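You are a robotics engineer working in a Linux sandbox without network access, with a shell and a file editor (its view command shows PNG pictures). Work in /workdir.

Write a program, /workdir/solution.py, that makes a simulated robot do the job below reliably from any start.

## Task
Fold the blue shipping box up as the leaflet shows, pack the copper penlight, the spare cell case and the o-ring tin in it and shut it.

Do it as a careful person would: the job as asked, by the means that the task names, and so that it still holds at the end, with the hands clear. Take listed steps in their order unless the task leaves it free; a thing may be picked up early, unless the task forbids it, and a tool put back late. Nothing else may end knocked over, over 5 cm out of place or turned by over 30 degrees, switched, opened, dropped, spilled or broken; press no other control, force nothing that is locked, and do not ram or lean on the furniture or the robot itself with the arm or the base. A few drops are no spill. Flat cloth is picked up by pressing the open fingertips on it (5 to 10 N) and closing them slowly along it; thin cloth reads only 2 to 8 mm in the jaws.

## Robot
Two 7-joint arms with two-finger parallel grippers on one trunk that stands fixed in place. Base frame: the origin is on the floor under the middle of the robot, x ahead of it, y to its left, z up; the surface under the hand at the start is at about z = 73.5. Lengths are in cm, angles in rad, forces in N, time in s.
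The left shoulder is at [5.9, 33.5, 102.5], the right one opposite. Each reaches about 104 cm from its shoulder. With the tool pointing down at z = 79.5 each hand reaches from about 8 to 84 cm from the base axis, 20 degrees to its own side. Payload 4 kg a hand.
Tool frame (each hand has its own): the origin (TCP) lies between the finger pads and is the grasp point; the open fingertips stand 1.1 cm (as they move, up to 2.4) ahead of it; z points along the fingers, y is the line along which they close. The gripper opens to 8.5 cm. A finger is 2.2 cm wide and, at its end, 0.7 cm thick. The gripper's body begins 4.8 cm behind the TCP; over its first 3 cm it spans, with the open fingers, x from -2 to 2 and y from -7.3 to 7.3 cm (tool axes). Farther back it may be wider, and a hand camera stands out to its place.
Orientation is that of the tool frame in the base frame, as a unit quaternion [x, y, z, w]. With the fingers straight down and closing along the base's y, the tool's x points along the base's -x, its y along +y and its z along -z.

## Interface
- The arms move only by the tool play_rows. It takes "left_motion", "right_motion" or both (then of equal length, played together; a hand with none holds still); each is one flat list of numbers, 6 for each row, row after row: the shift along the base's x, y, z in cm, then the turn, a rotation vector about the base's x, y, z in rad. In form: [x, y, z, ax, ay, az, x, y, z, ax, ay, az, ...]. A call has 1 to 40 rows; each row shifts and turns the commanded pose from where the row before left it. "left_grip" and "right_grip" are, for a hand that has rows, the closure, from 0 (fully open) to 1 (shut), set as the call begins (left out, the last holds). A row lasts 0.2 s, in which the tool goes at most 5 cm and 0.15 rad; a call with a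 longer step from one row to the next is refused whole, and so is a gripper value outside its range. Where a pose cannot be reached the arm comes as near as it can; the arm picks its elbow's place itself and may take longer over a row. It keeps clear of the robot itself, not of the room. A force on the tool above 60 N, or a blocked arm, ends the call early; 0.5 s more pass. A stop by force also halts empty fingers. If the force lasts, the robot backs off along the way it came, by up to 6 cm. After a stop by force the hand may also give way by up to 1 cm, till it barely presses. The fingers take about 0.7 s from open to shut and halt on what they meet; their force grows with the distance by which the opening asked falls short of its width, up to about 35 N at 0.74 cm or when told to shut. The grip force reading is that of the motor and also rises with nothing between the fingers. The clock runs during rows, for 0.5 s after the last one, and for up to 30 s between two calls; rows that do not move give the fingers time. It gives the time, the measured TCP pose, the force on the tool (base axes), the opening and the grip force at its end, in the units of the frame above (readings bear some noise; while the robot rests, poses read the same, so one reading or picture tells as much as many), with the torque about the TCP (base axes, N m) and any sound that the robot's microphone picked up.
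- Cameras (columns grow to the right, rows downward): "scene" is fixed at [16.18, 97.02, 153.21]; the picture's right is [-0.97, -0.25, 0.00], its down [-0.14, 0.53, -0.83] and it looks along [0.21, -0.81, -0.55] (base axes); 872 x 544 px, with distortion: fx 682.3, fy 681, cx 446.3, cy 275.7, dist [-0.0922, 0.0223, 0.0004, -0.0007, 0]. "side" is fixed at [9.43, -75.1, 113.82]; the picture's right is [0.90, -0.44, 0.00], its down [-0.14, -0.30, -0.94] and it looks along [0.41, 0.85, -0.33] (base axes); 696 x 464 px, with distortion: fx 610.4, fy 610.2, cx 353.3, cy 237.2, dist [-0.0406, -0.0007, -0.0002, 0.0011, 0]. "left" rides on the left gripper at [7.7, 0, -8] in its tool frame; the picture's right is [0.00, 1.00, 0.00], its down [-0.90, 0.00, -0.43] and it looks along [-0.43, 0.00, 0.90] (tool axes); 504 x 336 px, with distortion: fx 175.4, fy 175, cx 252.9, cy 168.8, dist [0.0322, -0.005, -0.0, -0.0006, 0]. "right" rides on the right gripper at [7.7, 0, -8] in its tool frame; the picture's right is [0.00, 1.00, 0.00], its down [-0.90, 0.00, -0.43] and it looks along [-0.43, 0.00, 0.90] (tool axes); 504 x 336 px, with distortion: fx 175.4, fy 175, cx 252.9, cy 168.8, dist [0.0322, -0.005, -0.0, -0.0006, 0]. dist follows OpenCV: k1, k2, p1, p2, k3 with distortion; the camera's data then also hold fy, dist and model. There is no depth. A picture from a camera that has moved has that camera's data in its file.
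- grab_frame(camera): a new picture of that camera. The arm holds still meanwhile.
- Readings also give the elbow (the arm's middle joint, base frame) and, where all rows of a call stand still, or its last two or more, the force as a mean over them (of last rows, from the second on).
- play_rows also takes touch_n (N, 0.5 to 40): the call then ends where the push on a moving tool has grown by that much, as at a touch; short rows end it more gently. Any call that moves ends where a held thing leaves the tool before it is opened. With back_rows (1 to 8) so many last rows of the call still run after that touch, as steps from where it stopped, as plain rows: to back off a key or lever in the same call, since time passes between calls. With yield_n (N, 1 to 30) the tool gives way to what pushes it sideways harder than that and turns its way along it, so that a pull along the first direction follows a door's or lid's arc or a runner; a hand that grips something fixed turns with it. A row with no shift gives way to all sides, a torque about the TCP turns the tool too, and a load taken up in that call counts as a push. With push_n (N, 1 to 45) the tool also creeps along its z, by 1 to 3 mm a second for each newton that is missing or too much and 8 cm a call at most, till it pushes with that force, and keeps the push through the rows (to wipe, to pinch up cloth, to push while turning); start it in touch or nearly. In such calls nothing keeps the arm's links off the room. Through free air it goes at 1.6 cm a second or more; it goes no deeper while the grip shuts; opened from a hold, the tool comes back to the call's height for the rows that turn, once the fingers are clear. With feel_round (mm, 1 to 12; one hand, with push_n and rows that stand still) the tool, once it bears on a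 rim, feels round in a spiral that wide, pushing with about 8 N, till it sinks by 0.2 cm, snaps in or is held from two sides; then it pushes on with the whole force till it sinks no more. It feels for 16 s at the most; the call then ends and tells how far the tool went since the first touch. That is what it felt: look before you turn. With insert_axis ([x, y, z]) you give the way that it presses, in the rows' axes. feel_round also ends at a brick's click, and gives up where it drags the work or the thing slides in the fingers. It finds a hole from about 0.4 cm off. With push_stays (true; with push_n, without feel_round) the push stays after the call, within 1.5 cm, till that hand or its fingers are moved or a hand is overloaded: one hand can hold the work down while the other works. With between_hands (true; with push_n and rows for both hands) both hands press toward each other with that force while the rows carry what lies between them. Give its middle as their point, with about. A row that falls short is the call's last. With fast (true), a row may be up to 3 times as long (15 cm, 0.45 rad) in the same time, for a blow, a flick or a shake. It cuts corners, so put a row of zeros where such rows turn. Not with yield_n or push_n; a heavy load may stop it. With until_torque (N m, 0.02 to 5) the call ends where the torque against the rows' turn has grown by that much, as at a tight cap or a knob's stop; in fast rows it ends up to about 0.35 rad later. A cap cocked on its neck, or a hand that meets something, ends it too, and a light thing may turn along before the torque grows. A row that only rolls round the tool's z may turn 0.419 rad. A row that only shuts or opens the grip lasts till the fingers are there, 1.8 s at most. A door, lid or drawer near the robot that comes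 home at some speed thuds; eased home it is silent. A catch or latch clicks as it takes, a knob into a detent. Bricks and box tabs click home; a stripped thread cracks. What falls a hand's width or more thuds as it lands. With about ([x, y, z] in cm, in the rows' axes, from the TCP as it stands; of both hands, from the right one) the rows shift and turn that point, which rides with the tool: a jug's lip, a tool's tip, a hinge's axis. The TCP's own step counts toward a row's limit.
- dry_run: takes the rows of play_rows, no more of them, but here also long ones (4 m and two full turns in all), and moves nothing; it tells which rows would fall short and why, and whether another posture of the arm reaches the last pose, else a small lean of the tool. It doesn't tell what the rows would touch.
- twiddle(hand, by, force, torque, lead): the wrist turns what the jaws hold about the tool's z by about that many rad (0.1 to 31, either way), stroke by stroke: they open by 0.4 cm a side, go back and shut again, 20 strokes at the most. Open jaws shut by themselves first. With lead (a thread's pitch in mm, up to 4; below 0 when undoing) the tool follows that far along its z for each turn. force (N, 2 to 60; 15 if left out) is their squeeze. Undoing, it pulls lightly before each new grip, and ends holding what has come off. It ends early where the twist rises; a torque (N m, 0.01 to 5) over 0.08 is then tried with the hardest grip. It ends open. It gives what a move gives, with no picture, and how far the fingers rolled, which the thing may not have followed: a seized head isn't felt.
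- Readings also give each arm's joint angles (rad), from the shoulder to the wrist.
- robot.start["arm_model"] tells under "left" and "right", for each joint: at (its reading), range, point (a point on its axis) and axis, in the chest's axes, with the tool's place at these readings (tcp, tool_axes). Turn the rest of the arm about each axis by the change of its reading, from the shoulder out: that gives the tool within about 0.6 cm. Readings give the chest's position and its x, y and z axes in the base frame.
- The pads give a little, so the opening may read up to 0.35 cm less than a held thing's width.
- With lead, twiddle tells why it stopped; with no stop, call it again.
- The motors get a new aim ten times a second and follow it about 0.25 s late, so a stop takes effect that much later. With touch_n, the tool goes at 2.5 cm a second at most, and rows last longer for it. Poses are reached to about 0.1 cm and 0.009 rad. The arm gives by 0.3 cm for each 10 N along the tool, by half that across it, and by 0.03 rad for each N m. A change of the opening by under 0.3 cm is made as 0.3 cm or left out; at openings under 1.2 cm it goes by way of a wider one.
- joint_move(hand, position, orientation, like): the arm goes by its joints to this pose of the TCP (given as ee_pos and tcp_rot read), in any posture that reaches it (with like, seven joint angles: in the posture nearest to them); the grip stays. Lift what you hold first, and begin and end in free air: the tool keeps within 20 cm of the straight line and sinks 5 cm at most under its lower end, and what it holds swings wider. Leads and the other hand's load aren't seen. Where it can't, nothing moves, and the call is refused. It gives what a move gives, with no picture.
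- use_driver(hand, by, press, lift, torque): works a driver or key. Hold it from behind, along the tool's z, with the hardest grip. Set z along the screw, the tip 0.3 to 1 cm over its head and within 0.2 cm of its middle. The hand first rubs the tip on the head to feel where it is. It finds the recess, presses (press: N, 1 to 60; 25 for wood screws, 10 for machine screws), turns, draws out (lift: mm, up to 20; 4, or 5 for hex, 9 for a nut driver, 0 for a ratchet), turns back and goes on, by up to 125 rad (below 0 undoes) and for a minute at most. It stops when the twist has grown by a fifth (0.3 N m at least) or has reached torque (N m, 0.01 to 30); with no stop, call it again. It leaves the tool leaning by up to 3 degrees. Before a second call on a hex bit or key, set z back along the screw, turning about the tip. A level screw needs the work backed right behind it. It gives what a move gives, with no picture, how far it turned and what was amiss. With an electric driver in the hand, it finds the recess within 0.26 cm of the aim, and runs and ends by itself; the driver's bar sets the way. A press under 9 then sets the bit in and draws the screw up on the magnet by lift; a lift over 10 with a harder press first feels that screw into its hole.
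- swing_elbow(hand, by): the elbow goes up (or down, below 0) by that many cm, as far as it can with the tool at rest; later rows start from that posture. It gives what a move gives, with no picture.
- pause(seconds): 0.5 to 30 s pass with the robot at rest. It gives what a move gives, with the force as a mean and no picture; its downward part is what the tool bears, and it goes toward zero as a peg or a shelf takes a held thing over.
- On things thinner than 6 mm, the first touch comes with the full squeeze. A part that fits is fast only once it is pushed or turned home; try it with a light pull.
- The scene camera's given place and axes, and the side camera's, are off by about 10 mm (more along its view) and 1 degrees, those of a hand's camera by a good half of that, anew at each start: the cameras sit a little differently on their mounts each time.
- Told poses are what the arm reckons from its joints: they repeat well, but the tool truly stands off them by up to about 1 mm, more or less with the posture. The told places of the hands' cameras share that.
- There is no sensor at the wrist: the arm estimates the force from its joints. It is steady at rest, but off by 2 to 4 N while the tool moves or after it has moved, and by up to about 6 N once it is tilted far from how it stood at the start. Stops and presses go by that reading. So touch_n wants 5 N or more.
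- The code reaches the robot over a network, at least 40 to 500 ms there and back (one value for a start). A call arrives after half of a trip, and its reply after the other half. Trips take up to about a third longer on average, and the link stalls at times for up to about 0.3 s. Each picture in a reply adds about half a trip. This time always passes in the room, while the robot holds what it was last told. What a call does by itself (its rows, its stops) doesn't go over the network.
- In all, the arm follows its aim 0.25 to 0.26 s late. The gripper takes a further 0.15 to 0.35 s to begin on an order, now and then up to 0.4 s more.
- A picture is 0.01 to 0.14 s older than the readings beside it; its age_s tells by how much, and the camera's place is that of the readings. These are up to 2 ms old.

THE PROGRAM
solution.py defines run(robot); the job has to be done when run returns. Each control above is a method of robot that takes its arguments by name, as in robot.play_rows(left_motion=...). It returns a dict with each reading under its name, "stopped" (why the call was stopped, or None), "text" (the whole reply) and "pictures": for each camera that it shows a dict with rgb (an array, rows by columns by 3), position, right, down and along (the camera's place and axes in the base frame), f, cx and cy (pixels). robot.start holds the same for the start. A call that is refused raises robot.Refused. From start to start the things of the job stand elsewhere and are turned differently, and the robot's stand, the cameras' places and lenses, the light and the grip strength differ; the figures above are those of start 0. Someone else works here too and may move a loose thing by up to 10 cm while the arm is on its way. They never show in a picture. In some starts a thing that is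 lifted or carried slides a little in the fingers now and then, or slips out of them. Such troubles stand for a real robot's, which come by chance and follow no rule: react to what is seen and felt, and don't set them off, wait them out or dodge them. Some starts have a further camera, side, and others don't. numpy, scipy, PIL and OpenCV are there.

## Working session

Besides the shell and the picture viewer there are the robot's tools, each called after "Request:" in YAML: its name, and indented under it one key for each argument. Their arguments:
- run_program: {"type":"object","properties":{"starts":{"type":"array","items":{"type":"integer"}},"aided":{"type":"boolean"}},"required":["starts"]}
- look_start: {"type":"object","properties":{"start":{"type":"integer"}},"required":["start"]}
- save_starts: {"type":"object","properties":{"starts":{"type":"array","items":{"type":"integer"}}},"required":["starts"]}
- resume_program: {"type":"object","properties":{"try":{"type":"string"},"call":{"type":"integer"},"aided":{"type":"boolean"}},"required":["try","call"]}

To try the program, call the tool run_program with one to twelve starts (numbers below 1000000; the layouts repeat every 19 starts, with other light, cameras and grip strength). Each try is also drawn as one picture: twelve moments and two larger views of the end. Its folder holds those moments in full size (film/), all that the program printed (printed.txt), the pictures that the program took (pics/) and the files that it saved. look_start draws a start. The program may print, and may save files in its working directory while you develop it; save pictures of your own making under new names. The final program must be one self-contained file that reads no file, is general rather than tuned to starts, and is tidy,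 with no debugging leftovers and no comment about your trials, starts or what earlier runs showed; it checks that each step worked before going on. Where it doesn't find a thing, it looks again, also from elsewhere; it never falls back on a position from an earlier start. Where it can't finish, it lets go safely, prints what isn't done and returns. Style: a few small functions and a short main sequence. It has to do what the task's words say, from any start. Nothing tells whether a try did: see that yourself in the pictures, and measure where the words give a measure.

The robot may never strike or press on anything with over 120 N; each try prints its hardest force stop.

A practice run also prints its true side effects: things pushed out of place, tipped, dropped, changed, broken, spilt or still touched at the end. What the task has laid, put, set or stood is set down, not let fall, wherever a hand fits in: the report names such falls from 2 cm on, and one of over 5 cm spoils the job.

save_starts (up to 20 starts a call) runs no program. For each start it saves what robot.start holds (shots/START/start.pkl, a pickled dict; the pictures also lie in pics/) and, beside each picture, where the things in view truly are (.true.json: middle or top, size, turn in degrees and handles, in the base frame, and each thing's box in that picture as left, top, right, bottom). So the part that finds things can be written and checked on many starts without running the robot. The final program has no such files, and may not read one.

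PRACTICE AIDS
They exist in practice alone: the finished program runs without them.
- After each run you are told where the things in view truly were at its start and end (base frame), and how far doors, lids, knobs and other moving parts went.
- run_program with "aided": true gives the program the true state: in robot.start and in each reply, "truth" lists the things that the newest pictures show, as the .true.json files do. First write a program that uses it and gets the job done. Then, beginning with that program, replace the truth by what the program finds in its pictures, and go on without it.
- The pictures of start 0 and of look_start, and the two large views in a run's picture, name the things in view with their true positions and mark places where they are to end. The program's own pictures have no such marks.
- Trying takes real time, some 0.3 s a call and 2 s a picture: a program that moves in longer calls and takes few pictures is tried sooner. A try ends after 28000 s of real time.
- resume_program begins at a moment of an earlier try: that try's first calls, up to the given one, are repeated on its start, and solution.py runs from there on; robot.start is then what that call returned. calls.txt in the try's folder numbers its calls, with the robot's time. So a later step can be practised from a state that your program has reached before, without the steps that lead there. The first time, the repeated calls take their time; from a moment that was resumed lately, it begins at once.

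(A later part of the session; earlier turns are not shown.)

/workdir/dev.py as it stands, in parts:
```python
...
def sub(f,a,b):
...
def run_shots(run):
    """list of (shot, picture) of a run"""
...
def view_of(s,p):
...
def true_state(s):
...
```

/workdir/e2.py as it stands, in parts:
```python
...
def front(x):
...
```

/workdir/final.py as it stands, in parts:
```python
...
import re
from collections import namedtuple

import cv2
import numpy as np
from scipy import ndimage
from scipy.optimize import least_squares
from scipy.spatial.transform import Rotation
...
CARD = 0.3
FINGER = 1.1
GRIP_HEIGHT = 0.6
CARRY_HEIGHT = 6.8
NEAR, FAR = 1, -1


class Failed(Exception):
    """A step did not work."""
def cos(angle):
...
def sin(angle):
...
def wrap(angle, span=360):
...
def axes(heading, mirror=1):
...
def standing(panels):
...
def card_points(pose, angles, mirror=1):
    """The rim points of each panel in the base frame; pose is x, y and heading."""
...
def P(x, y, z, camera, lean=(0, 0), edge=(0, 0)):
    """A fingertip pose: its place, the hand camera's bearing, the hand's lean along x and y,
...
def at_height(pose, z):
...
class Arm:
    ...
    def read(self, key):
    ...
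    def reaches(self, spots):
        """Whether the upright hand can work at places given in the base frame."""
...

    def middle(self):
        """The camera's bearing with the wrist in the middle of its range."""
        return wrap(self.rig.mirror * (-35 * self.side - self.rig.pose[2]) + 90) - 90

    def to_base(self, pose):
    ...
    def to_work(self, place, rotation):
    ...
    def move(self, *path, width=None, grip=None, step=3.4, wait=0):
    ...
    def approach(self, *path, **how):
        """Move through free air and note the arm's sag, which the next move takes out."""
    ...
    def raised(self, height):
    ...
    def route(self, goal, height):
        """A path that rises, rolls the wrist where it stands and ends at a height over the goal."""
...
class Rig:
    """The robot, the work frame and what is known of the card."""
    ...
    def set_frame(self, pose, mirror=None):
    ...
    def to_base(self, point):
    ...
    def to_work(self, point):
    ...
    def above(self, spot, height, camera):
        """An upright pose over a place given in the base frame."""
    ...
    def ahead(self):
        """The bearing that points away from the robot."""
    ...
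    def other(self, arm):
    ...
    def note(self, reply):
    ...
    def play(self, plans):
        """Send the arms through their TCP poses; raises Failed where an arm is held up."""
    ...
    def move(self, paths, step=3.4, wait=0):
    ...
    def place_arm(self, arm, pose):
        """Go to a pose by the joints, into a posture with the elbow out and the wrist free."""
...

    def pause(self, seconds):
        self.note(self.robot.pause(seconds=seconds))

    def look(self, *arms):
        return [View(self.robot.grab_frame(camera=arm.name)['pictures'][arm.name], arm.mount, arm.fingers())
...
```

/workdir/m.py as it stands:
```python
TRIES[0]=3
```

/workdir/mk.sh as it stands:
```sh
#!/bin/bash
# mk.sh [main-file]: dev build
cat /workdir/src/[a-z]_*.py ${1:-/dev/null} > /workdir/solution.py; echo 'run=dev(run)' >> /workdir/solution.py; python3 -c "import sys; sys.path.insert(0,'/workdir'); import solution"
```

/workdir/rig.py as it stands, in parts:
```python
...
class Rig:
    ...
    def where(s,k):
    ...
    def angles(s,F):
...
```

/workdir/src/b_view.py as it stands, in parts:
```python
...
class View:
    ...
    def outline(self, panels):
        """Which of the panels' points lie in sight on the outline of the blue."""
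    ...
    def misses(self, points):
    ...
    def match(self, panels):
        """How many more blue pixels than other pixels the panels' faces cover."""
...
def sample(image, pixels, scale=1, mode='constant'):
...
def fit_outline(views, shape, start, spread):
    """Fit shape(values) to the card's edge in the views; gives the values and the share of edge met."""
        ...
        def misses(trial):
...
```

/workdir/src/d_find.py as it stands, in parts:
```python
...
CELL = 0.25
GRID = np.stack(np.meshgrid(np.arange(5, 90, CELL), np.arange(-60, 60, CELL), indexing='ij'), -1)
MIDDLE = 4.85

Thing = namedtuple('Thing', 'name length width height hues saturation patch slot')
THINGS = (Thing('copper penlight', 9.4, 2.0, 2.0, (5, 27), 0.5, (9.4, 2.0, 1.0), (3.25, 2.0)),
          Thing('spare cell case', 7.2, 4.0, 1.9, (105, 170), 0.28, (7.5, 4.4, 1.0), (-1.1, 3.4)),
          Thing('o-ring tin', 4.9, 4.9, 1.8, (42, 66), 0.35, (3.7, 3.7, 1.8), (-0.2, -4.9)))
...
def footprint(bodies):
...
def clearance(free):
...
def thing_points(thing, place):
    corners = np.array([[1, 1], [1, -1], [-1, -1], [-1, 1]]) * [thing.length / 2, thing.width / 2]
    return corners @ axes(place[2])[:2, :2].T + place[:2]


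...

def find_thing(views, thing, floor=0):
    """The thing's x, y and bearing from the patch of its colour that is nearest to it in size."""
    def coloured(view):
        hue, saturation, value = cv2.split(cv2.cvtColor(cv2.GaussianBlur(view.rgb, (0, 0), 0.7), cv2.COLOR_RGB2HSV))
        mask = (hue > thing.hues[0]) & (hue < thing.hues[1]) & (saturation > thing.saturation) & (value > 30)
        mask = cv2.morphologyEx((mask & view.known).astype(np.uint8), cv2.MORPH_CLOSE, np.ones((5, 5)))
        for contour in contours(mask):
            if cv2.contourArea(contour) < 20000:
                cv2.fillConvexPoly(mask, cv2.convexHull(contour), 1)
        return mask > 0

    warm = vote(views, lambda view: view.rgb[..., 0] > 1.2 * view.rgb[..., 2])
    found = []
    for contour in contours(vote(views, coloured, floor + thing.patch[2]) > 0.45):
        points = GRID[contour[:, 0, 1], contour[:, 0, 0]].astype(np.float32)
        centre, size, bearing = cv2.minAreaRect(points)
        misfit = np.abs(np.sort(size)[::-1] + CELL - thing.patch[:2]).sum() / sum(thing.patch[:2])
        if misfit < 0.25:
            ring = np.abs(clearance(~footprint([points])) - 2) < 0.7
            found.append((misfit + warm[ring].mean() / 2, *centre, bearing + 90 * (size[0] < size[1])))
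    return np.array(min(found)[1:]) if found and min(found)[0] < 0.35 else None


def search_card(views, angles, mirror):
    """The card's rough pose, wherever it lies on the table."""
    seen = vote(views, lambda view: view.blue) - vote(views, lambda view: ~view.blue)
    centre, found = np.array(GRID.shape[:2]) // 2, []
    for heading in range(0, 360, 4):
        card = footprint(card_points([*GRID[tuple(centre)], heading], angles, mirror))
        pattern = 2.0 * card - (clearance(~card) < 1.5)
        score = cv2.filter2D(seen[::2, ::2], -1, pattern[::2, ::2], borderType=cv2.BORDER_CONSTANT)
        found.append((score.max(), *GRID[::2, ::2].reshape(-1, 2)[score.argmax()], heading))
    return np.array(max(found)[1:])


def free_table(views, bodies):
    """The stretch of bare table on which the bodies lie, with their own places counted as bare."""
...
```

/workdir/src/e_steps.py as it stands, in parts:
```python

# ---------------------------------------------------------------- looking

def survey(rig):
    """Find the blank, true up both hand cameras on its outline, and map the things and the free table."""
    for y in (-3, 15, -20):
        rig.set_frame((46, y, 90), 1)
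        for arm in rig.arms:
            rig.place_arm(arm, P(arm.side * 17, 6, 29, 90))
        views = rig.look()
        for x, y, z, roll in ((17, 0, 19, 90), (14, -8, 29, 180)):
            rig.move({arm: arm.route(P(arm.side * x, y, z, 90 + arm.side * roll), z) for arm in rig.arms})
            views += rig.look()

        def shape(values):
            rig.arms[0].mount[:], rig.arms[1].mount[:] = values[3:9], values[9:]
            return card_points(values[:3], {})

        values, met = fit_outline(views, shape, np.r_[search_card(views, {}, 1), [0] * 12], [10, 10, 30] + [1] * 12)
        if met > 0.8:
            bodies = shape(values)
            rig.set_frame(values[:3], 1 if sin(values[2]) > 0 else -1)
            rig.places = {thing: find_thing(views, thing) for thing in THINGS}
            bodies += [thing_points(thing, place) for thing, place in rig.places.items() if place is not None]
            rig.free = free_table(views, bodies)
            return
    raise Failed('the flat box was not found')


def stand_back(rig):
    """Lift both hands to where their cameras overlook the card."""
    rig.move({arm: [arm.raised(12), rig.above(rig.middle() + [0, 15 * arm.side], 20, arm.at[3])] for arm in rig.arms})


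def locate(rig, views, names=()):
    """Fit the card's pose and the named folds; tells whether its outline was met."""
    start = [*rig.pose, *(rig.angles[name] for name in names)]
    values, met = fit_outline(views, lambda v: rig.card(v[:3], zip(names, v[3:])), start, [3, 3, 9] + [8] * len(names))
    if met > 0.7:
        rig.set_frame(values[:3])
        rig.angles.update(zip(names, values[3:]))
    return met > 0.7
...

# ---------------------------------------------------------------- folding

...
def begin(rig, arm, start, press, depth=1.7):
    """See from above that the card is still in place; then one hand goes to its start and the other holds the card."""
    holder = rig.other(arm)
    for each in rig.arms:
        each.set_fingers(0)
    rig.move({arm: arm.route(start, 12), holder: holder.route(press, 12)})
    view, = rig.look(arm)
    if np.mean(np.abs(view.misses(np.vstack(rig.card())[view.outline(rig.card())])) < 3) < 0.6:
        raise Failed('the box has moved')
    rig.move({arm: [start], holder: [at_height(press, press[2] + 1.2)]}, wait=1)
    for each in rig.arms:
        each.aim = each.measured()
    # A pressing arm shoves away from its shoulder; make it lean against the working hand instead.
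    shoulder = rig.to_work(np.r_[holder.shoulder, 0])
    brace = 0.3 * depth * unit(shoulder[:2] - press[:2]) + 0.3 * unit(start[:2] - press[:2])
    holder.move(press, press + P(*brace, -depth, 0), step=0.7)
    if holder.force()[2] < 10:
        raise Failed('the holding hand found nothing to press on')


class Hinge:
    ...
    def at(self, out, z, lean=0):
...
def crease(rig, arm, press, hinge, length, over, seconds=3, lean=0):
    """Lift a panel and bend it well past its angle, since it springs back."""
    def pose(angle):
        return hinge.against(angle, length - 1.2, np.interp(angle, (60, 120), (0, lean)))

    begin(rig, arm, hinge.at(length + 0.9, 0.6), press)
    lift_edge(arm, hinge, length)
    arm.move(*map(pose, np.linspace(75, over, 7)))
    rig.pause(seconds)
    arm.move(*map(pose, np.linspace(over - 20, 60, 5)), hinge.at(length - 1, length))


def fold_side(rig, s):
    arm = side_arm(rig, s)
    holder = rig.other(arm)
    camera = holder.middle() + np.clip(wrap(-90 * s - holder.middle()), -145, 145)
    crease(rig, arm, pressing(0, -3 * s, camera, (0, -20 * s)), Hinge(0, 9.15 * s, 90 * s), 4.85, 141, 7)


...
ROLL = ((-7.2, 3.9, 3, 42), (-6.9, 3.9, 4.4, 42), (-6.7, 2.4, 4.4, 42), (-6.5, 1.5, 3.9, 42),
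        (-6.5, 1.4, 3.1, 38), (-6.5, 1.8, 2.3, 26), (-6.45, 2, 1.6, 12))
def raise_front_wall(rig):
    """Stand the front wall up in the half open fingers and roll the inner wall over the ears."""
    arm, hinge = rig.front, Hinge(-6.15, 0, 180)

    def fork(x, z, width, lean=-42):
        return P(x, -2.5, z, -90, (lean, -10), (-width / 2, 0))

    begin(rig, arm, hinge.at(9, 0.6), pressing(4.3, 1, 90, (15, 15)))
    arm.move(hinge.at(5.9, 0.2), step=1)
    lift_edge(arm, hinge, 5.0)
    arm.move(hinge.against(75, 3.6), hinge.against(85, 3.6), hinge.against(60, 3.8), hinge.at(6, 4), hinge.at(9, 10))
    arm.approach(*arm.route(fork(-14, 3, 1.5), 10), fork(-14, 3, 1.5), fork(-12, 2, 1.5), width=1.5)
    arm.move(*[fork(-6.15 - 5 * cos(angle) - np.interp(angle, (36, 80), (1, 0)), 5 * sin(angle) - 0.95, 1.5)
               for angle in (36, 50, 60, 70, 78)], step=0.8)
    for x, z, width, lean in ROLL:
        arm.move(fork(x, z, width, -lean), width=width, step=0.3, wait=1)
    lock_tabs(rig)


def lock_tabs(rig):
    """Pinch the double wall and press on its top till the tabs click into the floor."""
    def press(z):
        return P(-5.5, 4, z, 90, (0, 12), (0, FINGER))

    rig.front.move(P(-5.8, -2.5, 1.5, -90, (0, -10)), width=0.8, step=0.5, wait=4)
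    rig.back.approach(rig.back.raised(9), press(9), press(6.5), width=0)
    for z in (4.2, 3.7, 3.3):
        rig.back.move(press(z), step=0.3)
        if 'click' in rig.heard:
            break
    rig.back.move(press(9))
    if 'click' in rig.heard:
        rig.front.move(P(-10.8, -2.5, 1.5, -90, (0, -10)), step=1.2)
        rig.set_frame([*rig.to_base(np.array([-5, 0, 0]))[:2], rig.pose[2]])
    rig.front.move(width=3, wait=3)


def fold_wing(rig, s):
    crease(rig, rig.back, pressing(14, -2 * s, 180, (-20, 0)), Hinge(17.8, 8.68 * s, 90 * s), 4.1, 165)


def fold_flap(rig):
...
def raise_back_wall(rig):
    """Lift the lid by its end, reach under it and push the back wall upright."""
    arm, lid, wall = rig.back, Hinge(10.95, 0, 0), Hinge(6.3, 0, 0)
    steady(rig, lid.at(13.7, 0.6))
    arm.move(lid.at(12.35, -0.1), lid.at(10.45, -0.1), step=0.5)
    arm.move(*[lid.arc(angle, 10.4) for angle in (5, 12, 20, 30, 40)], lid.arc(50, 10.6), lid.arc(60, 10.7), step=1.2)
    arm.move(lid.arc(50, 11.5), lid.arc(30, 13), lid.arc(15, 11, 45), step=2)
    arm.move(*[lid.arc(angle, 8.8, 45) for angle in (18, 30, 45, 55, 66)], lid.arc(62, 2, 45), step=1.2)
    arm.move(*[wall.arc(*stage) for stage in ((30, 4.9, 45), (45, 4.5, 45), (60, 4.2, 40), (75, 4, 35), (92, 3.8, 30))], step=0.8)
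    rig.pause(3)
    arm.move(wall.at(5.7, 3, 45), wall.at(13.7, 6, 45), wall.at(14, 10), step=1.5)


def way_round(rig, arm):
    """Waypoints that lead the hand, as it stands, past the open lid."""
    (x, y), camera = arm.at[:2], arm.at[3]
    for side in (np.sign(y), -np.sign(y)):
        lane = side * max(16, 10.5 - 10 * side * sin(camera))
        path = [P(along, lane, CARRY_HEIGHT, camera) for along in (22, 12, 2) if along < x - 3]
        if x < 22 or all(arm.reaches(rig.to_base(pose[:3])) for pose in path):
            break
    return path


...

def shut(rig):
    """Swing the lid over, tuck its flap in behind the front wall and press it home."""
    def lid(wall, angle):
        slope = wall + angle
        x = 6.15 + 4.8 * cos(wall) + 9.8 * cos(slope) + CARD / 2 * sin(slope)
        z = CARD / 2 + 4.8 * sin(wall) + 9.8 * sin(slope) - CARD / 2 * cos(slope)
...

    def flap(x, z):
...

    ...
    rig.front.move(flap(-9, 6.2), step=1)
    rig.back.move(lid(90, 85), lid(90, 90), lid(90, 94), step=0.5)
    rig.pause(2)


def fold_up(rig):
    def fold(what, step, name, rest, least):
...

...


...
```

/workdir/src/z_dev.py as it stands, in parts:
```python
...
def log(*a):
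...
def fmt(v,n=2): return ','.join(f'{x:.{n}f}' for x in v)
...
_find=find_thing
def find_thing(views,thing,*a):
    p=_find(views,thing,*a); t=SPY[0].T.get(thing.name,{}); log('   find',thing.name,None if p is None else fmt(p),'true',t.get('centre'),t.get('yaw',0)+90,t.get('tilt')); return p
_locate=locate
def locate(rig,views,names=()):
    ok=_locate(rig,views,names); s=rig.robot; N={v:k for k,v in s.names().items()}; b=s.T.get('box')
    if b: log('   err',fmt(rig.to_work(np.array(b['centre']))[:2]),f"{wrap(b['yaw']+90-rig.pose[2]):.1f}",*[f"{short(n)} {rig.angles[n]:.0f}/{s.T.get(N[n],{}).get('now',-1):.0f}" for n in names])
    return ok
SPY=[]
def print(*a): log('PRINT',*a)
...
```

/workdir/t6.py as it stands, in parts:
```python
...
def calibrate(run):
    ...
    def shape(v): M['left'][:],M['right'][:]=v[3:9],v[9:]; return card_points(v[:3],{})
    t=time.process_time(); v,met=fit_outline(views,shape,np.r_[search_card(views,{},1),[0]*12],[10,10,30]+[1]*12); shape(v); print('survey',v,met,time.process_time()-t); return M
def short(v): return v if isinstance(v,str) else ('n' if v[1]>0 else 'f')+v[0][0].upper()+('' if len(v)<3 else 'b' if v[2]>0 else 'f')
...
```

```bash
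cd /workdir && python3 - <<'EOF'
from dev import *
s=open('src/e_steps.py').read()
a=s.index('# ---------------------------------------------------------------- folding'); b=s.index('def way_round'); c=s.index('def shut('); d=s.index('def fold_up')
folding=s[a:b]; shut_=s[c:d]
head='''

# ---------------------------------------------------------------- looking

def survey(rig):
    """Find the blank, true up both hand cameras on its outline, and map the things and the free table."""
    def shape(values):
        rig.arms[0].mount[:], rig.arms[1].mount[:] = values[3:9], values[9:]
        return card_points(values[:3], {})

    for across in (-3, 15, -20):
        rig.set_frame((46, across, 90), 1)
        for arm in rig.arms:
            rig.place_arm(arm, P(arm.side * 17, 6, 29, 90))
        views = rig.look()
        for x, y, z, roll in ((17, 0, 19, 90), (14, -8, 29, 180)):
            rig.move({arm: arm.route(P(arm.side * x, y, z, 90 + arm.side * roll), z) for arm in rig.arms})
            views += rig.look()
        values, met = fit_outline(views, shape, np.r_[search_card(views, {}, 1), [0] * 12], [10, 10, 30] + [1] * 12)
        if met > 0.8:
            break
        shape(np.zeros(15))
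    else:
        raise Failed('the flat box was not found')
    card = shape(values)
    rig.set_frame(values[:3], 1 if sin(values[2]) > 0 else -1)
    for thing in THINGS:
        seek(rig, thing, views)
    rig.free = free_table(views, card + [thing_points(*item) for item in rig.places.items()])


def observe(rig, *arms):
    """Take pictures and follow any thing that has been moved."""
    views = rig.look(*arms)
    for thing, before in rig.places.items():
        place = find_thing(views, thing)
        if place is not None and np.hypot(*(place - before)[:2]) < 13:
            rig.places[thing] = place
    return views


def stand_back(rig):
    """Lift both hands to where their cameras overlook the card."""
    rig.move({arm: [arm.raised(20), rig.above(rig.middle() + [0, 15 * arm.side], 20, arm.at[3])] for arm in rig.arms})


def locate(rig, views):
    """Fit the card's pose and its folds; tells whether its outline was met."""
    names = list(rig.angles)
    start = [*rig.pose, *rig.angles.values()]
    values, met = fit_outline(views, lambda v: rig.card(v[:3], zip(names, v[3:])), start, [3, 3, 9] + [5] * len(names))
    if met > 0.7:
        rig.set_frame(values[:3])
        rig.angles.update(zip(names, values[3:]))
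    return met > 0.7


def inspect(rig, expected=()):
    """Stand back and measure the card, trying all angles for the folds just worked on."""
    for _ in range(3):
        stand_back(rig)
        views = observe(rig)
        rig.angles.update(expected)
        for name, angle in dict(expected).items():
            rig.angles[name] = max(range(0, angle + 21, 5), key=lambda trial: sum(
                view.match(rig.card(changes={name: trial})) for view in views) - abs(trial - angle) / 3)
        if locate(rig, views):
            return
        rig.angles.update(expected)
        rig.set_frame(search_card(views, rig.angles, rig.mirror, rig.pose))
    raise Failed('the box does not look as it should')


def make_room(rig, arm, spot):
    """Send the other hand well to its own side of a place where this one is to work."""
    idle = rig.other(arm)
    if (idle.aim[0][1] - spot[1]) * idle.side < 25:
        idle.move(idle.raised(20), rig.above((44, spot[1] + 28 * idle.side), 22, idle.at[3]))


def overlook(rig, arm, spot, height):
    """Bring the open hand's camera over a place on the table and look."""
    make_room(rig, arm, spot)
    arm.approach(*arm.route(rig.above((spot[0] - 3, spot[1]), height, rig.ahead()), height), width=6.5)
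    return rig.look(arm)


def seek(rig, thing, views):
    """Find a thing in the views, or else look for it all over the table."""
    place = find_thing(views, thing)
    for x, y in ((42, 12), (42, -12), (56, -24), (30, -12), (30, 12), (56, 24)):
        if place is None:
            stand_back(rig)
            place = find_thing(overlook(rig, rig.arms[y < 0], (x, y), 28), thing)
    if place is None:
        raise Failed(f'the {thing.name} was not found')
    rig.places[thing] = place


# ---------------------------------------------------------------- handling the things

def others(rig, thing):
    return [thing_points(other, place) for other, place in rig.places.items() if other is not thing]


def grasp_pose(rig, arm, thing, any_way=False):
    """A grip across the thing's middle, with fingers and camera away from what stands near."""
    free = rig.free & ~footprint(others(rig, thing) + standing(rig.card()))
    room = clearance(free) - clearance(~free)

    def cost(pose):
        tcp, rotation = arm.to_base(pose)
        probes = tcp + rotation.apply([(0, 4, 0), (0, -4, 0), (0, 6.5, 0), (0, -6.5, 0), (9, 0, 0)])
        crowding = np.maximum(2 - sample(room, (probes[:, 1::-1] - GRID[0, 0, ::-1]) / CELL), 0).sum()
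        twist = abs(wrap(pose[3] - arm.middle()))
        return crowding + twist / 60 + 100 * (twist > 150)

    place = rig.places[thing]
    along = rig.mirror * (place[2] - rig.pose[2])
    turns = range(0, 360, 15 if any_way or thing.length == thing.width else 180)
    return min((rig.above(place, GRIP_HEIGHT, along + extra) for extra in turns), key=cost)


def holds(arm, thing):
    return abs(arm.read('width') - thing.width) < 0.8


def let_go(arm, width):
    arm.move(width=width, wait=4)
    arm.move(arm.raised(12))


def pick_up(rig, thing):
    """Come over a thing till it is seen under the hand, and take it; gives the arm."""
    for _ in range(6):
        place = rig.places[thing]
        arm = max(rig.arms, key=lambda arm: (arm.reaches(place), arm.side * (place[1] - rig.middle()[1])))
        make_room(rig, arm, place)
        pose = grasp_pose(rig, arm, thing)
        arm.approach(*arm.route(pose, 20), at_height(pose, 9), width=thing.width + 2.2)
        seek(rig, thing, observe(rig, arm))
        pose = grasp_pose(rig, arm, thing)
        if np.hypot(*(pose - arm.at)[:2]) > 2 or arm.at[2] > 10:
            continue
        pose[3] = arm.at[3] + (wrap(pose[3] - arm.at[3], 180) if thing.length > thing.width else 0)
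        arm.move(at_height(pose, 5.5), pose, step=1.8)
        arm.move(width=thing.width, grip=1, wait=4)
        arm.move(arm.raised(GRIP_HEIGHT + 1.5))
        if holds(arm, thing):
            return arm
        arm.move(arm.raised(12), width=thing.width + 2.2)
    raise Failed(f'the {thing.name} could not be picked up')


def set_down(arm, floor=0):
    arm.approach(at_height(arm.at, floor + GRIP_HEIGHT + 1), step=1.5)
    arm.move(at_height(arm.at, floor + GRIP_HEIGHT - 0.15), step=0.5)
    let_go(arm, float(arm.read('width')) + 0.9)


def carry(rig, arm, thing, path, floor=0):
    """Take the held thing along a path and set it down at its end; if the way is barred, it is put back."""
    done = [arm.raised(path[0][2])]
    try:
        for pose in path:
            if holds(arm, thing):
                arm.move(done[-1], pose)
                done.append(pose)
    except Failed:
        arm.move(*reversed(done))
        set_down(arm)
        raise
    if not holds(arm, thing):
        arm.move(arm.raised(20), width=6.5)
        seek(rig, thing, rig.look(arm))
        raise Failed(f'the {thing.name} slipped out')
    set_down(arm, floor)


# ---------------------------------------------------------------- arranging the table

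def sideways_path(rig):
    """The card's poses on its way to lie across the robot's front, amid the free table."""
    sweepable = rig.free | (np.cumsum(rig.free, axis=0) == 0) & rig.free.any(0)
    score = (10 * np.minimum(clearance(sweepable), 24) + 5 * np.minimum(clearance(rig.free), 16.5)
             + ndimage.distance_transform_edt(sweepable, (1.5 * CELL, CELL)) - 0.3 * np.abs(GRID[..., 0] - 44))
    start = np.r_[rig.middle(), rig.pose[2]]
    centred = np.r_[GRID.reshape(-1, 2)[np.where(rig.free, score, 0).argmax()], start[2]]
    turned = centred + [0, 0, wrap(90 * rig.mirror - start[2])]
    path = np.vstack([np.linspace(a, b, int(np.linalg.norm((b - a) / [1.2, 1.2, 4.5])) + 2)[1:]
                      for a, b in ((start, centred), (centred, turned))])
    return path - rig.offset() * np.c_[cos(path[:, 2]), sin(path[:, 2]), 0 * path[:, 2]]


def work_area(rig):
    """Where the card will sweep and where the fingers work round it."""
    def lane(pose, xs, ys):
        return np.array([(x, y) for x in xs for y in ys]) @ axes(pose[2], rig.mirror)[:2, :2].T + pose[:2]

    path = sideways_path(rig)
    swept = footprint([points for pose in [rig.pose, *path] for points in rig.card(pose)])
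    middle = rig.offset()
    lanes = [lane(path[-1], (middle + 5, middle + 10), (-17, 17)), lane(path[-1], (middle, middle + 21), (-4, 4))]
    if not rig.locked():
        lanes += [lane(rig.pose, (-4, 4), (-18, 0)), lane(path[-1], (-13, 13), (-18, 18)), lane(path[-1], (-21, 0), (-6, 6))]
    return (clearance(~swept) < 1.2) | footprint(lanes)


def in_the_way(rig):
    area = work_area(rig)
    return [thing for thing in THINGS if (footprint([thing_points(thing, rig.places[thing])]) & area).any()]


def put_aside(rig, thing):
    """Set a thing down on the nearest roomy place outside the work area."""
    room = clearance(rig.free & ~work_area(rig) & (clearance(~footprint(others(rig, thing))) > 2))
    arm = pick_up(rig, thing)
    score = np.minimum(room, thing.length / 2 + 2.5) - 0.03 * np.linalg.norm(GRID - rig.places[thing][:2], axis=2)
    spot = GRID.reshape(-1, 2)[(score + 9 * arm.reaches(GRID)).argmax()]
    make_room(rig, arm, spot)
    rig.places[thing][:2] = spot
    carry(rig, arm, thing, [at_height(grasp_pose(rig, arm, thing, any_way=True), GRIP_HEIGHT + 3)])
    seek(rig, thing, rig.look(arm))


def side_arm(rig, s):
    """The arm that works on a side wall."""
    return rig.front if (cos(rig.pose[2]) > -0.15) == (s == FAR) else rig.back


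def slide_card(rig, path):
    """Take the card by its standing side and slide it through a row of poses."""
    def grip(z):
        return P(0, -9.3, z, 0 if arm is rig.front else 180)

    arm = side_arm(rig, FAR)
    make_room(rig, arm, path[-1])
    arm.approach(*arm.route(grip(7), 10), grip(7), width=4.5)
    check_place(rig, arm)
    arm.move(grip(2.2))
    arm.move(width=CARD, grip=1, wait=4)
    plan = []
    for pose in path:
        rig.set_frame(pose)
        plan.append(arm.to_base(grip(2.35)))
    try:
        rig.play({arm: plan})
    finally:
        rig.set_frame(rig.pose)
        let_go(arm, 4.5)


def arrange(rig):
    """Keep the work area clear, and the card, once it has a side to be taken by, in the middle of it."""
    for _ in range(9):
        things, path = in_the_way(rig), sideways_path(rig)
        if things:
            put_aside(rig, things[0])
        elif len(path) > 5 and rig.angles.get(('side', FAR), 0) > 60:
            slide_card(rig, path)
            inspect(rig)
        else:
            return
    raise Failed('there is no room to work')


def check_place(rig, arm):
    """See from above that the card is still where it was."""
    view, card = observe(rig, arm)[0], rig.card()
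    met = np.abs(view.misses(np.vstack(card)[view.outline(card)])) < 3
    if met.sum() < 0.6 * met.size:
        raise Failed('the box has moved')


'''
tail='''# ---------------------------------------------------------------- packing and shutting

def way_round(rig, arm):
    """Waypoints that lead the hand, as it stands, past the open lid."""
    (x, y), camera = arm.at[:2], arm.at[3]
    for side in (np.sign(y), -np.sign(y)):
        lane = side * max(16, 10.5 - 10 * side * sin(camera))
        path = [P(along, lane, CARRY_HEIGHT, camera) for along in (22, 12, 2) if along < x - 3]
        if x < 22 or all(arm.reaches(rig.to_base(pose[:3])) for pose in path):
            break
    return path


def packed(rig, thing):
    """Whether a thing lies in the tray, clear of where the lid's wings and flap go."""
    points = thing_points(thing, rig.places[thing])
    x, y, _ = rig.to_work(np.c_[points, 0 * points[:, 0]]).T
    return x.min() > -4.6 and x.max() < 5.9 and np.abs(y).max() < 8.4


def pack(rig, thing):
    """Set a thing down on its place in the box and see what lies in there."""
    arm = pick_up(rig, thing)
    make_room(rig, arm, rig.pose)
    carry(rig, arm, thing, [*way_round(rig, arm), P(*thing.slot, CARRY_HEIGHT, -90)], CARD)
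    views = overlook(rig, arm, rig.to_base(np.array([-1, 0, 0])), 14)
    for each in THINGS:
        if each is thing or packed(rig, each):
            seek(rig, each, views)


'''+shut_+'''# ---------------------------------------------------------------- the job

def attempt(rig, what, step, good, expected=()):
    """Do a step and look at the outcome, up to four times."""
    for _ in range(4):
        try:
            step()
        except Failed as trouble:
            print(f'{what}: {trouble}')
            inspect(rig, expected)
            continue
        inspect(rig, expected)
        if good():
            return
    raise Failed(f'could not {what}')


def fold(rig, what, step, expected, least):
    """Make a fold; it has worked when the first of the expected angles stays above the least."""
    def work():
        arrange(rig)
        step(rig)

    attempt(rig, what, work, lambda: rig.angles[next(iter(expected))] > least, expected)


def fold_up(rig):
    for s in (FAR, NEAR):
        fold(rig, 'fold a side up', partial(fold_side, s=s), {('side', s): 82}, 70)
    for e in (-1, 1):
        for s in (NEAR, FAR):
            fold(rig, 'fold an ear in', partial(fold_ear, s=s, e=e), {('ear', s, e): 90}, 65)
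    fold(rig, 'crease the inner wall', crease_inner_wall, {'inner': 72}, 50)
    fold(rig, 'lock the front wall', raise_front_wall, {'front': 90}, 78)
    for s in (NEAR, FAR):
        fold(rig, 'fold a lid wing', partial(fold_wing, s=s), {('wing', s): 92}, 86)
    fold(rig, 'fold the lid flap', fold_flap, {'flap': 80}, 68)
    fold(rig, 'raise the back wall', raise_back_wall, {'back': 44, 'lid': 24}, 30)


def run(robot):
    rig = Rig(robot)
    try:
        survey(rig)
        fold_up(rig)
        for thing in THINGS * 2:
            if not packed(rig, thing):
                attempt(rig, f'pack the {thing.name}', partial(pack, rig, thing), partial(packed, rig, thing))
        attempt(rig, 'shut the lid', partial(shut, rig), partial(is_shut, rig), {'back': 88, 'lid': 92})
    except (Failed, robot.Refused) as trouble:
        print(f'The box is not packed and shut: {trouble}')
        with suppress(Failed, robot.Refused):
            rig.move({arm: [arm.raised(20)] for arm in rig.arms})
'''
open('src/e_steps.py','w').write(head+folding+tail)
sub('a','from collections import namedtuple\n','from collections import namedtuple\nfrom contextlib import suppress\nfrom functools import partial\n')
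sub('e','''    view, = rig.look(arm)
    if np.mean(np.abs(view.misses(np.vstack(rig.card())[view.outline(rig.card())])) < 3) < 0.6:
        raise Failed('the box has moved')
''','''    check_place(rig, arm)
    if start[2] < 3 and in_the_way(rig):
        raise Failed('something lies in the way')
''')
sub('e','''    arm.move(*map(pose, np.linspace(75, over, 7)))
    rig.pause(seconds)
''','''    arm.move(*map(pose, np.linspace(75, over, 7)), wait=5 * seconds)
''')
sub('e','4.85, 141, 7)','4.85, 141, 6)')
sub('e',''', (92, 3.8, 30))], step=0.8)
    rig.pause(3)
''',''', (92, 3.8, 30))],
             step=0.8, wait=15)
''')
sub('e','''lid(90, 94), step=0.5)
    rig.pause(2)
''','''lid(90, 94), step=0.5, wait=10)


def is_shut(rig):
    return rig.angles['back'] > 80 and rig.angles['back'] + rig.angles['lid'] > 174
''')
sub('c','''    def pause(self, seconds):
        self.note(self.robot.pause(seconds=seconds))

''','')
sub('c','''    def middle(self):
        return self.to_base(np.array([MIDDLE, 0, 0]))[:2]
''','''    def locked(self):
        return 'click' in self.heard

    def offset(self):
        """The x of the card's middle, which shifts when the front wall is rolled in."""
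        return 4.85 + SHIFT * self.locked()

    def middle(self):
        return self.to_base(np.array([self.offset(), 0, 0]))[:2]
''')
sub('a','CARRY_HEIGHT = 6.8\n','CARRY_HEIGHT = 6.8\nSHIFT = 5\n')
sub('d','MIDDLE = 4.85\n','')
sub('d','def find_thing(views, thing, floor=0):','def find_thing(views, thing):')
sub('d','floor + thing.patch[2]','thing.patch[2]')
sub('d','(7.5, 4.4, 1.0)','(7.4, 4.3, 1.4)')
sub('d','''    corners = np.array([[1, 1], [1, -1], [-1, -1], [-1, 1]]) * [thing.length / 2, thing.width / 2]
''','''    """The corners of a thing's outline, or points round it where it is round."""
    ring = np.arange(0, 360, 45)
    corners = np.c_[cos(ring), sin(ring)].round(6 if thing.length == thing.width else 0) * [thing.length / 2, thing.width / 2]
''')
sub('d','''def search_card(views, angles, mirror):
    """The card's rough pose, wherever it lies on the table."""''','''def search_card(views, angles, mirror, near=None):
    """The card's rough pose, anywhere on the table or near its last pose."""''')
s=open('src/e_steps.py').read()
a=s.index('def lock_tabs'); b=s.index('def fold_wing')
s=s[:a]+'''def lock_tabs(rig):
    """Pinch the double wall and press on its top till the tabs click into the floor."""
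    def pinch(x):
        return P(x, -2.5, 1.5, -90, (0, -10))

    def press(z):
        return P(-5.5, 4, z, 90, (0, 12), (0, FINGER))

    rig.front.move(pinch(-5.8), width=0.8, step=0.5, wait=4)
    rig.back.approach(rig.back.raised(9), press(9), press(6.5))
    for z in (4.2, 3.7, 3.3):
        if not rig.locked():
            rig.back.move(press(z), step=0.3, wait=3)
    rig.back.move(press(9))
    if not rig.locked():
        raise Failed('the tabs did not click')
    rig.angles.update({'top': 78, 'inner': 101, ('side', NEAR): 89, ('side', FAR): 89})
    rig.front.move(pinch(-5.8 - SHIFT), step=1.2)
    rig.set_frame([*rig.to_base(np.array([-SHIFT, 0, 0]))[:2], rig.pose[2]])


'''+s[b:]
open('src/e_steps.py','w').write(s)
sub('e','''    for x, z, width, lean in ROLL:
        arm.move(fork(x, z, width, -lean), width=width, step=0.3, wait=1)
    lock_tabs(rig)
''','''    try:
        for x, z, width, lean in ROLL:
            arm.move(fork(x, z, width, -lean), width=width, step=0.3, wait=1)
        lock_tabs(rig)
    finally:
        let_go(arm, 3)
''')
EOF
sed -n '/^def search_card/,/^def free_table/p' src/d_find.py
```

```text
def search_card(views, angles, mirror, near=None):
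    """The card's rough pose, anywhere on the table or near its last pose."""
    seen = vote(views, lambda view: view.blue) - vote(views, lambda view: ~view.blue)
    centre, found = np.array(GRID.shape[:2]) // 2, []
    for heading in range(0, 360, 4):
        card = footprint(card_points([*GRID[tuple(centre)], heading], angles, mirror))
        pattern = 2.0 * card - (clearance(~card) < 1.5)
        score = cv2.filter2D(seen[::2, ::2], -1, pattern[::2, ::2], borderType=cv2.BORDER_CONSTANT)
        found.append((score.max(), *GRID[::2, ::2].reshape(-1, 2)[score.argmax()], heading))
    return np.array(max(found)[1:])


def free_table(views, bodies):
```

```bash
cd /workdir && python3 - <<'EOF'
from dev import *
sub('d','''def search_card(views, angles, mirror, near=None):
    """The card's rough pose, anywhere on the table or near its last pose."""''','''def search_blank(views):
    """The flat blank's rough pose, wherever it lies on the table."""''')
sub('d','heading], angles, mirror))','heading], {}))')
sub('e','search_card(views, {}, 1)','search_blank(views)')
sub('e','''        rig.set_frame(search_card(views, rig.angles, rig.mirror, rig.pose))
''','''        rig.set_frame(fmin(lambda pose: -match(pose=pose), rig.pose, xtol=0.2, ftol=50, disp=False,
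                           initial_simplex=rig.pose + np.eye(4, 3) * [5, 5, 15]))
''')
sub('e','''    for _ in range(3):
        stand_back(rig)
        views = observe(rig)
''','''    def match(**trial):
        return sum(view.match(rig.card(**trial)) for view in views)

    for _ in range(3):
        stand_back(rig)
        views = observe(rig)
''')
sub('e','''key=lambda trial: sum(
                view.match(rig.card(changes={name: trial})) for view in views) - abs(trial - angle) / 3)''','''key=lambda trial: match(changes={name: trial}) - abs(trial - angle) / 3)''')
sub('a','import least_squares','import fmin, least_squares')
sub('e','if start[2] < 3 and in_the_way(rig):','if in_the_way(rig):')
sub('e','''    return [thing for thing in THINGS if (footprint([thing_points(thing, rig.places[thing])]) & area).any()]''','''    return [thing for thing in THINGS if (footprint([thing_points(thing, rig.places[thing])]) & area).any()
            and not (rig.locked() and packed(rig, thing))]''')
sub('z','''def locate(rig,views,names=()):
    ok=_locate(rig,views,names);''','''def locate(rig,views):
    ok=_locate(rig,views); names=list(rig.angles);''')
sub('z','''for n in names])
''','''for n in names if n in names[-1:] or abs(rig.angles[n]-s.T.get(N[n],{}).get('now',rig.angles[n]))>8])
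    else: log('   angles',fmt(rig.pose),*[f"{short(n)} {rig.angles[n]:.0f}" for n in names[-2:]])
''')
sub('z',"p=_find(views,thing,*a); t=SPY[0].T.get(thing.name,{}); log(","p=_find(views,thing,*a); t=SPY[0].T.get(thing.name,{})\n    if sys._getframe(1).f_code.co_name!='observe' or p is not None and np.hypot(*(p-SPY[0].rig.places[thing])[:2])>1: log(")
sub('z',"t.get('tilt')); return p","t.get('tilt'))\n    return p")
EOF
sed -i 's/search_card(views,{},1)/search_blank(views)/' t6.py
cat > t8.py <<'EOF'
from dev import *
rng=np.random.default_rng(0)
for run in sys.argv[1:]:
  L=run_shots(run)
  for (s0,p0),(s,p) in zip(L,L[1:]):
    if s0['n']!=s['n']-1: continue
    pose,ang=true_state(s); views=[view_of(s0,p0),view_of(s,p)]; m=s['mirror']; out=[]; t=time.process_time()
    for k in range(3):
        a=rng.uniform(0,360); p0_=pose+[9*cos(a),9*sin(a),rng.uniform(-25,25)]
        r=fmin(lambda q:-sum(v.match(card_points(q,ang,m)) for v in views),p0_,xtol=.2,ftol=50,disp=False,initial_simplex=p0_+np.eye(4,3)*[5,5,15]); out.append((r-pose).round(1))
    print(s['n'],*out,f'{(time.process_time()-t)/3:.1f}s')
EOF
python3 t8.py 040_start26 046_start26
```

```text
38 [-0.2 -0.1  0.1] [-0.1 -0.2  0.1] [-0.1 -0.1  0.1] 0.2s
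51 [-0.1 -0.1  0.3] [-0.1 -0.1  0.1] [-0.1 -0.1  0.1] 0.3s
61 [-0.2 -0.1  0.2] [-0.1 -0.1  0.2] [-0.1 -0.1  0.2] 0.3s
74 [-0.1 -0.1 -0.1] [-0.1 -0.1 -0.1] [-0.1 -0.1 -0.3] 0.3s
86 [-0.  -0.2 -0.3] [-0.  -0.1 -0.4] [-0.  -0.2 -0.5] 0.4s
98 [-0.2 -0.1 -0.2] [-0.1 -0.1 -0.3] [-0.1 -0.  -0.1] 0.4s
110 [-0.1 -0.1 -0.2] [-0.1 -0.1 -0.4] [-0.1 -0.1 -0.2] 0.3s
122 [-0.2 -0.1 -0.3] [-0.2 -0.1 -0.2] [-0.2 -0.1 -0.3] 0.4s
135 [-0.1 -0.1 -0.3] [-0.1 -0.1 -0.3] [-0.2 -0.1 -0.2] 0.4s
143 [-0.  -0.1 -0.2] [-0.1 -0.1 -0.2] [-0.1 -0.1 -0.3] 0.4s
175 [ 0.1 -0.   0.1] [ 0.  -0.   0.1] [ 0.  -0.   0.1] 0.5s
187 [-0.3 -0.   0.6] [-0.3 -0.   0.5] [-0.3 -0.   0.5] 0.5s
199 [-0.2 -0.   0.4] [-0.2 -0.   0.5] [-0.2  0.   0.3] 0.5s
213 [-0.1  0.   0.9] [-0.1  0.   0.8] [-0.1 -0.1  0.8] 0.5s
230 [-0.2 -0.2  0.7] [-0.2 -0.2  0.8] [-0.2 -0.3  0.8] 0.6s
249 [-0.3 -0.2  0.8] [-0.3 -0.1  0.8] [-0.2 -0.1  0.4] 0.7s
259 [-5.7 -4.3 88.8] [-0.2 -0.2  0.3] [-0.2 -0.2  0.3] 0.6s
```

```bash
cd /workdir && echo 'TRIES[0]=2' > m.py; ./mk.sh m.py; python3 -m pyflakes solution.py 2>/dev/null | head
```

```text
(no output)
```

Request:
run_program:
  starts: [41,27]
  aided: true

```text
start 41: the program ran to its end; ended at 173 s after 88 calls; force stops 0; side effects: none; picture: runs/048_start41/film.png
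truly, at the start (base frame, cm): blue shipping box middle [46.7, -9.8, 73.6], turned 77.0 degrees; copper penlight middle [43.6, 12.9, 74.5], turned -69.0 degrees; blue shipping box inside top [46.5, -9.7, 73.8], turned 77.0 degrees; spare cell case middle [52.5, -34.3, 74.4], turned -34.0 degrees; o-ring tin middle [29.0, -25.6, 74.4], turned -114.0 degrees; blue shipping box right side middle [49.3, 1.5, 73.6], turned to 0.0 degrees (shut 90.0, open 0.0); blue shipping box right front ear middle [57.8, -0.5, 73.6], turned to -0.0 degrees (shut 90.0, open 0.0); yellow fuse middle [45.5, 24.5, 75.6], turned -90.0 degrees; blue shipping box right back ear middle [41.0, 3.4, 73.6], turned to 0.0 degrees (shut 90.0, open 0.0); fuse stand middle [45.5, 24.5, 74.2], turned -90.0 degrees; blue shipping box front wall middle [55.1, -11.7, 73.6], turned to -0.0 degrees (shut 90.0, open 0.0); blue shipping box right lid wing middle [32.6, 4.2, 73.6], turned to 0.0 degrees (shut 90.0, open 0.0); blue shipping box wall top middle [57.7, -12.3, 73.6], turned to -0.0 degrees (shut 90.0, open 0.0); brass thumb nut middle [49.5, 33.0, 74.2], turned -90.0 degrees; pack cell middle [32.6, 25.8, 77.1], turned -90.0 degrees; spacer sleeve middle [41.0, 31.5, 75.8], turned -90.0 degrees
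truly, at the end (base frame, cm): blue shipping box middle [41.1, -15.5, 73.7], turned 0.0 degrees; copper penlight middle [60.2, 11.2, 74.5], turned -161.0 degrees; blue shipping box inside top [41.1, -15.4, 73.8], turned 0.0 degrees; spare cell case middle [62.5, -37.2, 74.4], turned 86.0 degrees; o-ring tin middle [28.9, -36.1, 74.4], turned -68.0 degrees; blue shipping box right front ear middle [50.8, -24.3, 76.0], turned to -0.9 degrees (shut 90.0, open 0.0); blue shipping box left front ear middle [31.5, -24.3, 76.0], turned to -1.2 degrees (shut 90.0, open 0.0); blue shipping box wall top middle [41.1, -26.9, 73.7], turned to -0.0 degrees (shut 90.0, open 0.0); blue shipping box front wall middle [41.1, -24.1, 73.7], turned to 0.0 degrees (shut 90.0, open 0.0); blue shipping box inner wall middle [41.1, -29.5, 73.7], turned to -0.0 degrees (shut 90.0, open 0.0); blue shipping box lid middle [41.2, 1.1, 73.7], turned to -0.0 degrees (shut 90.0, open 0.0); blue shipping box lid flap middle [41.2, 8.7, 73.6], turned to -0.0 degrees (shut 90.0, open 0.0); blue shipping box right side middle [50.7, -15.5, 76.0], turned to 79.7 degrees (shut 90.0, open 0.0); blue shipping box left side middle [31.5, -15.5, 76.0], turned to 78.9 degrees (shut 90.0, open 0.0); blue shipping box left lid wing middle [30.7, 1.4, 73.7], turned to 0.3 degrees (shut 90.0, open 0.0); blue shipping box right lid wing middle [51.6, 1.4, 73.7], turned to 0.0 degrees (shut 90.0, open 0.0)
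truly, parts that move: blue shipping box right side turns from 90 (shut) to 0 (open) degrees: 0 at the start, 0 to 137 on the way, 79.7 at the end; blue shipping box right front ear turns from 90 (shut) to 0 (open) degrees: -0 at the start, -5.2 to -0 on the way, -0.9 at the end; blue shipping box right back ear turns from 90 (shut) to 0 (open) degrees: 0 at the start, -5.2 to 0.1 on the way, -0.9 at the end; blue shipping box front wall turns from 90 (shut) to 0 (open) degrees: -0 at the start, -0 to 0.1 on the way, 0 at the end; blue shipping box right lid wing turns from 90 (shut) to 0 (open) degrees: 0 at the start, 0 to 0 on the way, 0 at the end; blue shipping box wall top turns from 90 (shut) to 0 (open) degrees: -0 at the start, -0 to -0 on the way, -0 at the end; blue shipping box left side turns from 90 (shut) to 0 (open) degrees: 0 at the start, 0 to 135.6 on the way, 78.9 at the end; blue shipping box left back ear turns from 90 (shut) to 0 (open) degrees: 0 at the start, -2.4 to 0.2 on the way, -1.2 at the end

start 27: the program ran to its end; ended at 194 s after 101 calls; force stops 0; side effects: none; picture: runs/048_start27/film.png
truly, at the start (base frame, cm): blue shipping box middle [36.0, 1.2, 73.6], turned -93.0 degrees; copper penlight middle [51.9, 26.6, 74.5], turned -28.0 degrees; blue shipping box inside top [36.2, 1.1, 73.8], turned -93.0 degrees; spare cell case middle [53.7, -16.6, 74.4], turned 51.0 degrees; o-ring tin middle [25.7, -17.3, 74.4], turned -113.0 degrees; burnt board middle [50.5, -31.5, 74.9], turned -90.0 degrees; lamp thumb nut middle [41.5, -45.0, 82.3], turned -90.0 degrees; blue shipping box left back ear middle [45.1, 12.3, 73.6], turned to 0.0 degrees (shut 90.0, open 0.0); ribbed parts rest middle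 [40.0, -31.5, 74.1], turned -90.0 degrees; blue shipping box left side middle [36.6, 12.7, 73.6], turned to 0.0 degrees (shut 90.0, open 0.0); blue shipping box right lid wing middle [52.4, -10.1, 73.6], turned to 0.0 degrees (shut 90.0, open 0.0); blue shipping box right back ear middle [44.0, -10.8, 73.6], turned to 0.0 degrees (shut 90.0, open 0.0); blue shipping box left lid wing middle [53.4, 10.8, 73.6], turned to 0.0 degrees (shut 90.0, open 0.0); blue shipping box back wall middle [44.6, 0.7, 73.6], turned to -0.0 degrees (shut 90.0, open 0.0); blue shipping box right side middle [35.5, -10.4, 73.6], turned to 0.0 degrees (shut 90.0, open 0.0); blue shipping box lid middle [52.7, 0.3, 73.6], turned to -0.0 degrees (shut 90.0, open 0.0)
truly, at the end (base frame, cm): blue shipping box middle [40.3, 8.7, 73.6], turned 180.0 degrees; copper penlight middle [56.1, 27.7, 74.5], turned 32.0 degrees; blue shipping box inside top [40.3, 8.6, 73.8], turned 180.0 degrees; spare cell case middle [57.7, -20.5, 74.4], turned 157.0 degrees; o-ring tin middle [25.9, -21.0, 74.4], turned -102.0 degrees; blue shipping box left front ear middle [49.9, 17.5, 76.0], turned to -0.8 degrees (shut 90.0, open 0.0); blue shipping box right front ear middle [30.7, 17.5, 76.0], turned to -0.8 degrees (shut 90.0, open 0.0); blue shipping box wall top middle [40.3, 20.0, 73.7], turned to -0.0 degrees (shut 90.0, open 0.0); blue shipping box front wall middle [40.3, 17.3, 73.7], turned to 0.0 degrees (shut 90.0, open 0.0); blue shipping box lid middle [40.3, -7.9, 73.7], turned to 0.0 degrees (shut 90.0, open 0.0); blue shipping box inner wall middle [40.3, 22.7, 73.7], turned to -0.0 degrees (shut 90.0, open 0.0); blue shipping box lid flap middle [40.3, -15.5, 73.7], turned to -0.0 degrees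 (shut 90.0, open 0.0); blue shipping box left side middle [49.9, 8.7, 76.0], turned to 80.0 degrees (shut 90.0, open 0.0); blue shipping box right side middle [30.7, 8.7, 76.0], turned to 79.8 degrees (shut 90.0, open 0.0); blue shipping box left lid wing middle [50.8, -8.2, 73.7], turned to 0.0 degrees (shut 90.0, open 0.0); blue shipping box right lid wing middle [29.9, -8.2, 73.7], turned to 0.1 degrees (shut 90.0, open 0.0)
truly, parts that move: blue shipping box left back ear turns from 90 (shut) to 0 (open) degrees: 0 at the start, -6.3 to 0.1 on the way, -0.8 at the end; blue shipping box left side turns from 90 (shut) to 0 (open) degrees: 0 at the start, 0 to 137.6 on the way, 80 at the end; blue shipping box right lid wing turns from 90 (shut) to 0 (open) degrees: 0 at the start, 0 to 0.1 on the way, 0.1 at the end; blue shipping box right back ear turns from 90 (shut) to 0 (open) degrees: 0 at the start, -5.3 to 0.2 on the way, -0.8 at the end; blue shipping box left lid wing turns from 90 (shut) to 0 (open) degrees: 0 at the start, 0 to 0 on the way, 0 at the end; blue shipping box back wall turns from 90 (shut) to 0 (open) degrees: -0 at the start, -0 to 0.2 on the way, 0 at the end; blue shipping box right side turns from 90 (shut) to 0 (open) degrees: 0 at the start, 0 to 137.1 on the way, 79.8 at the end; blue shipping box lid turns from 90 (shut) to 0 (open) degrees: -0 at the start, -0 to -0 on the way, 0 at the end
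```

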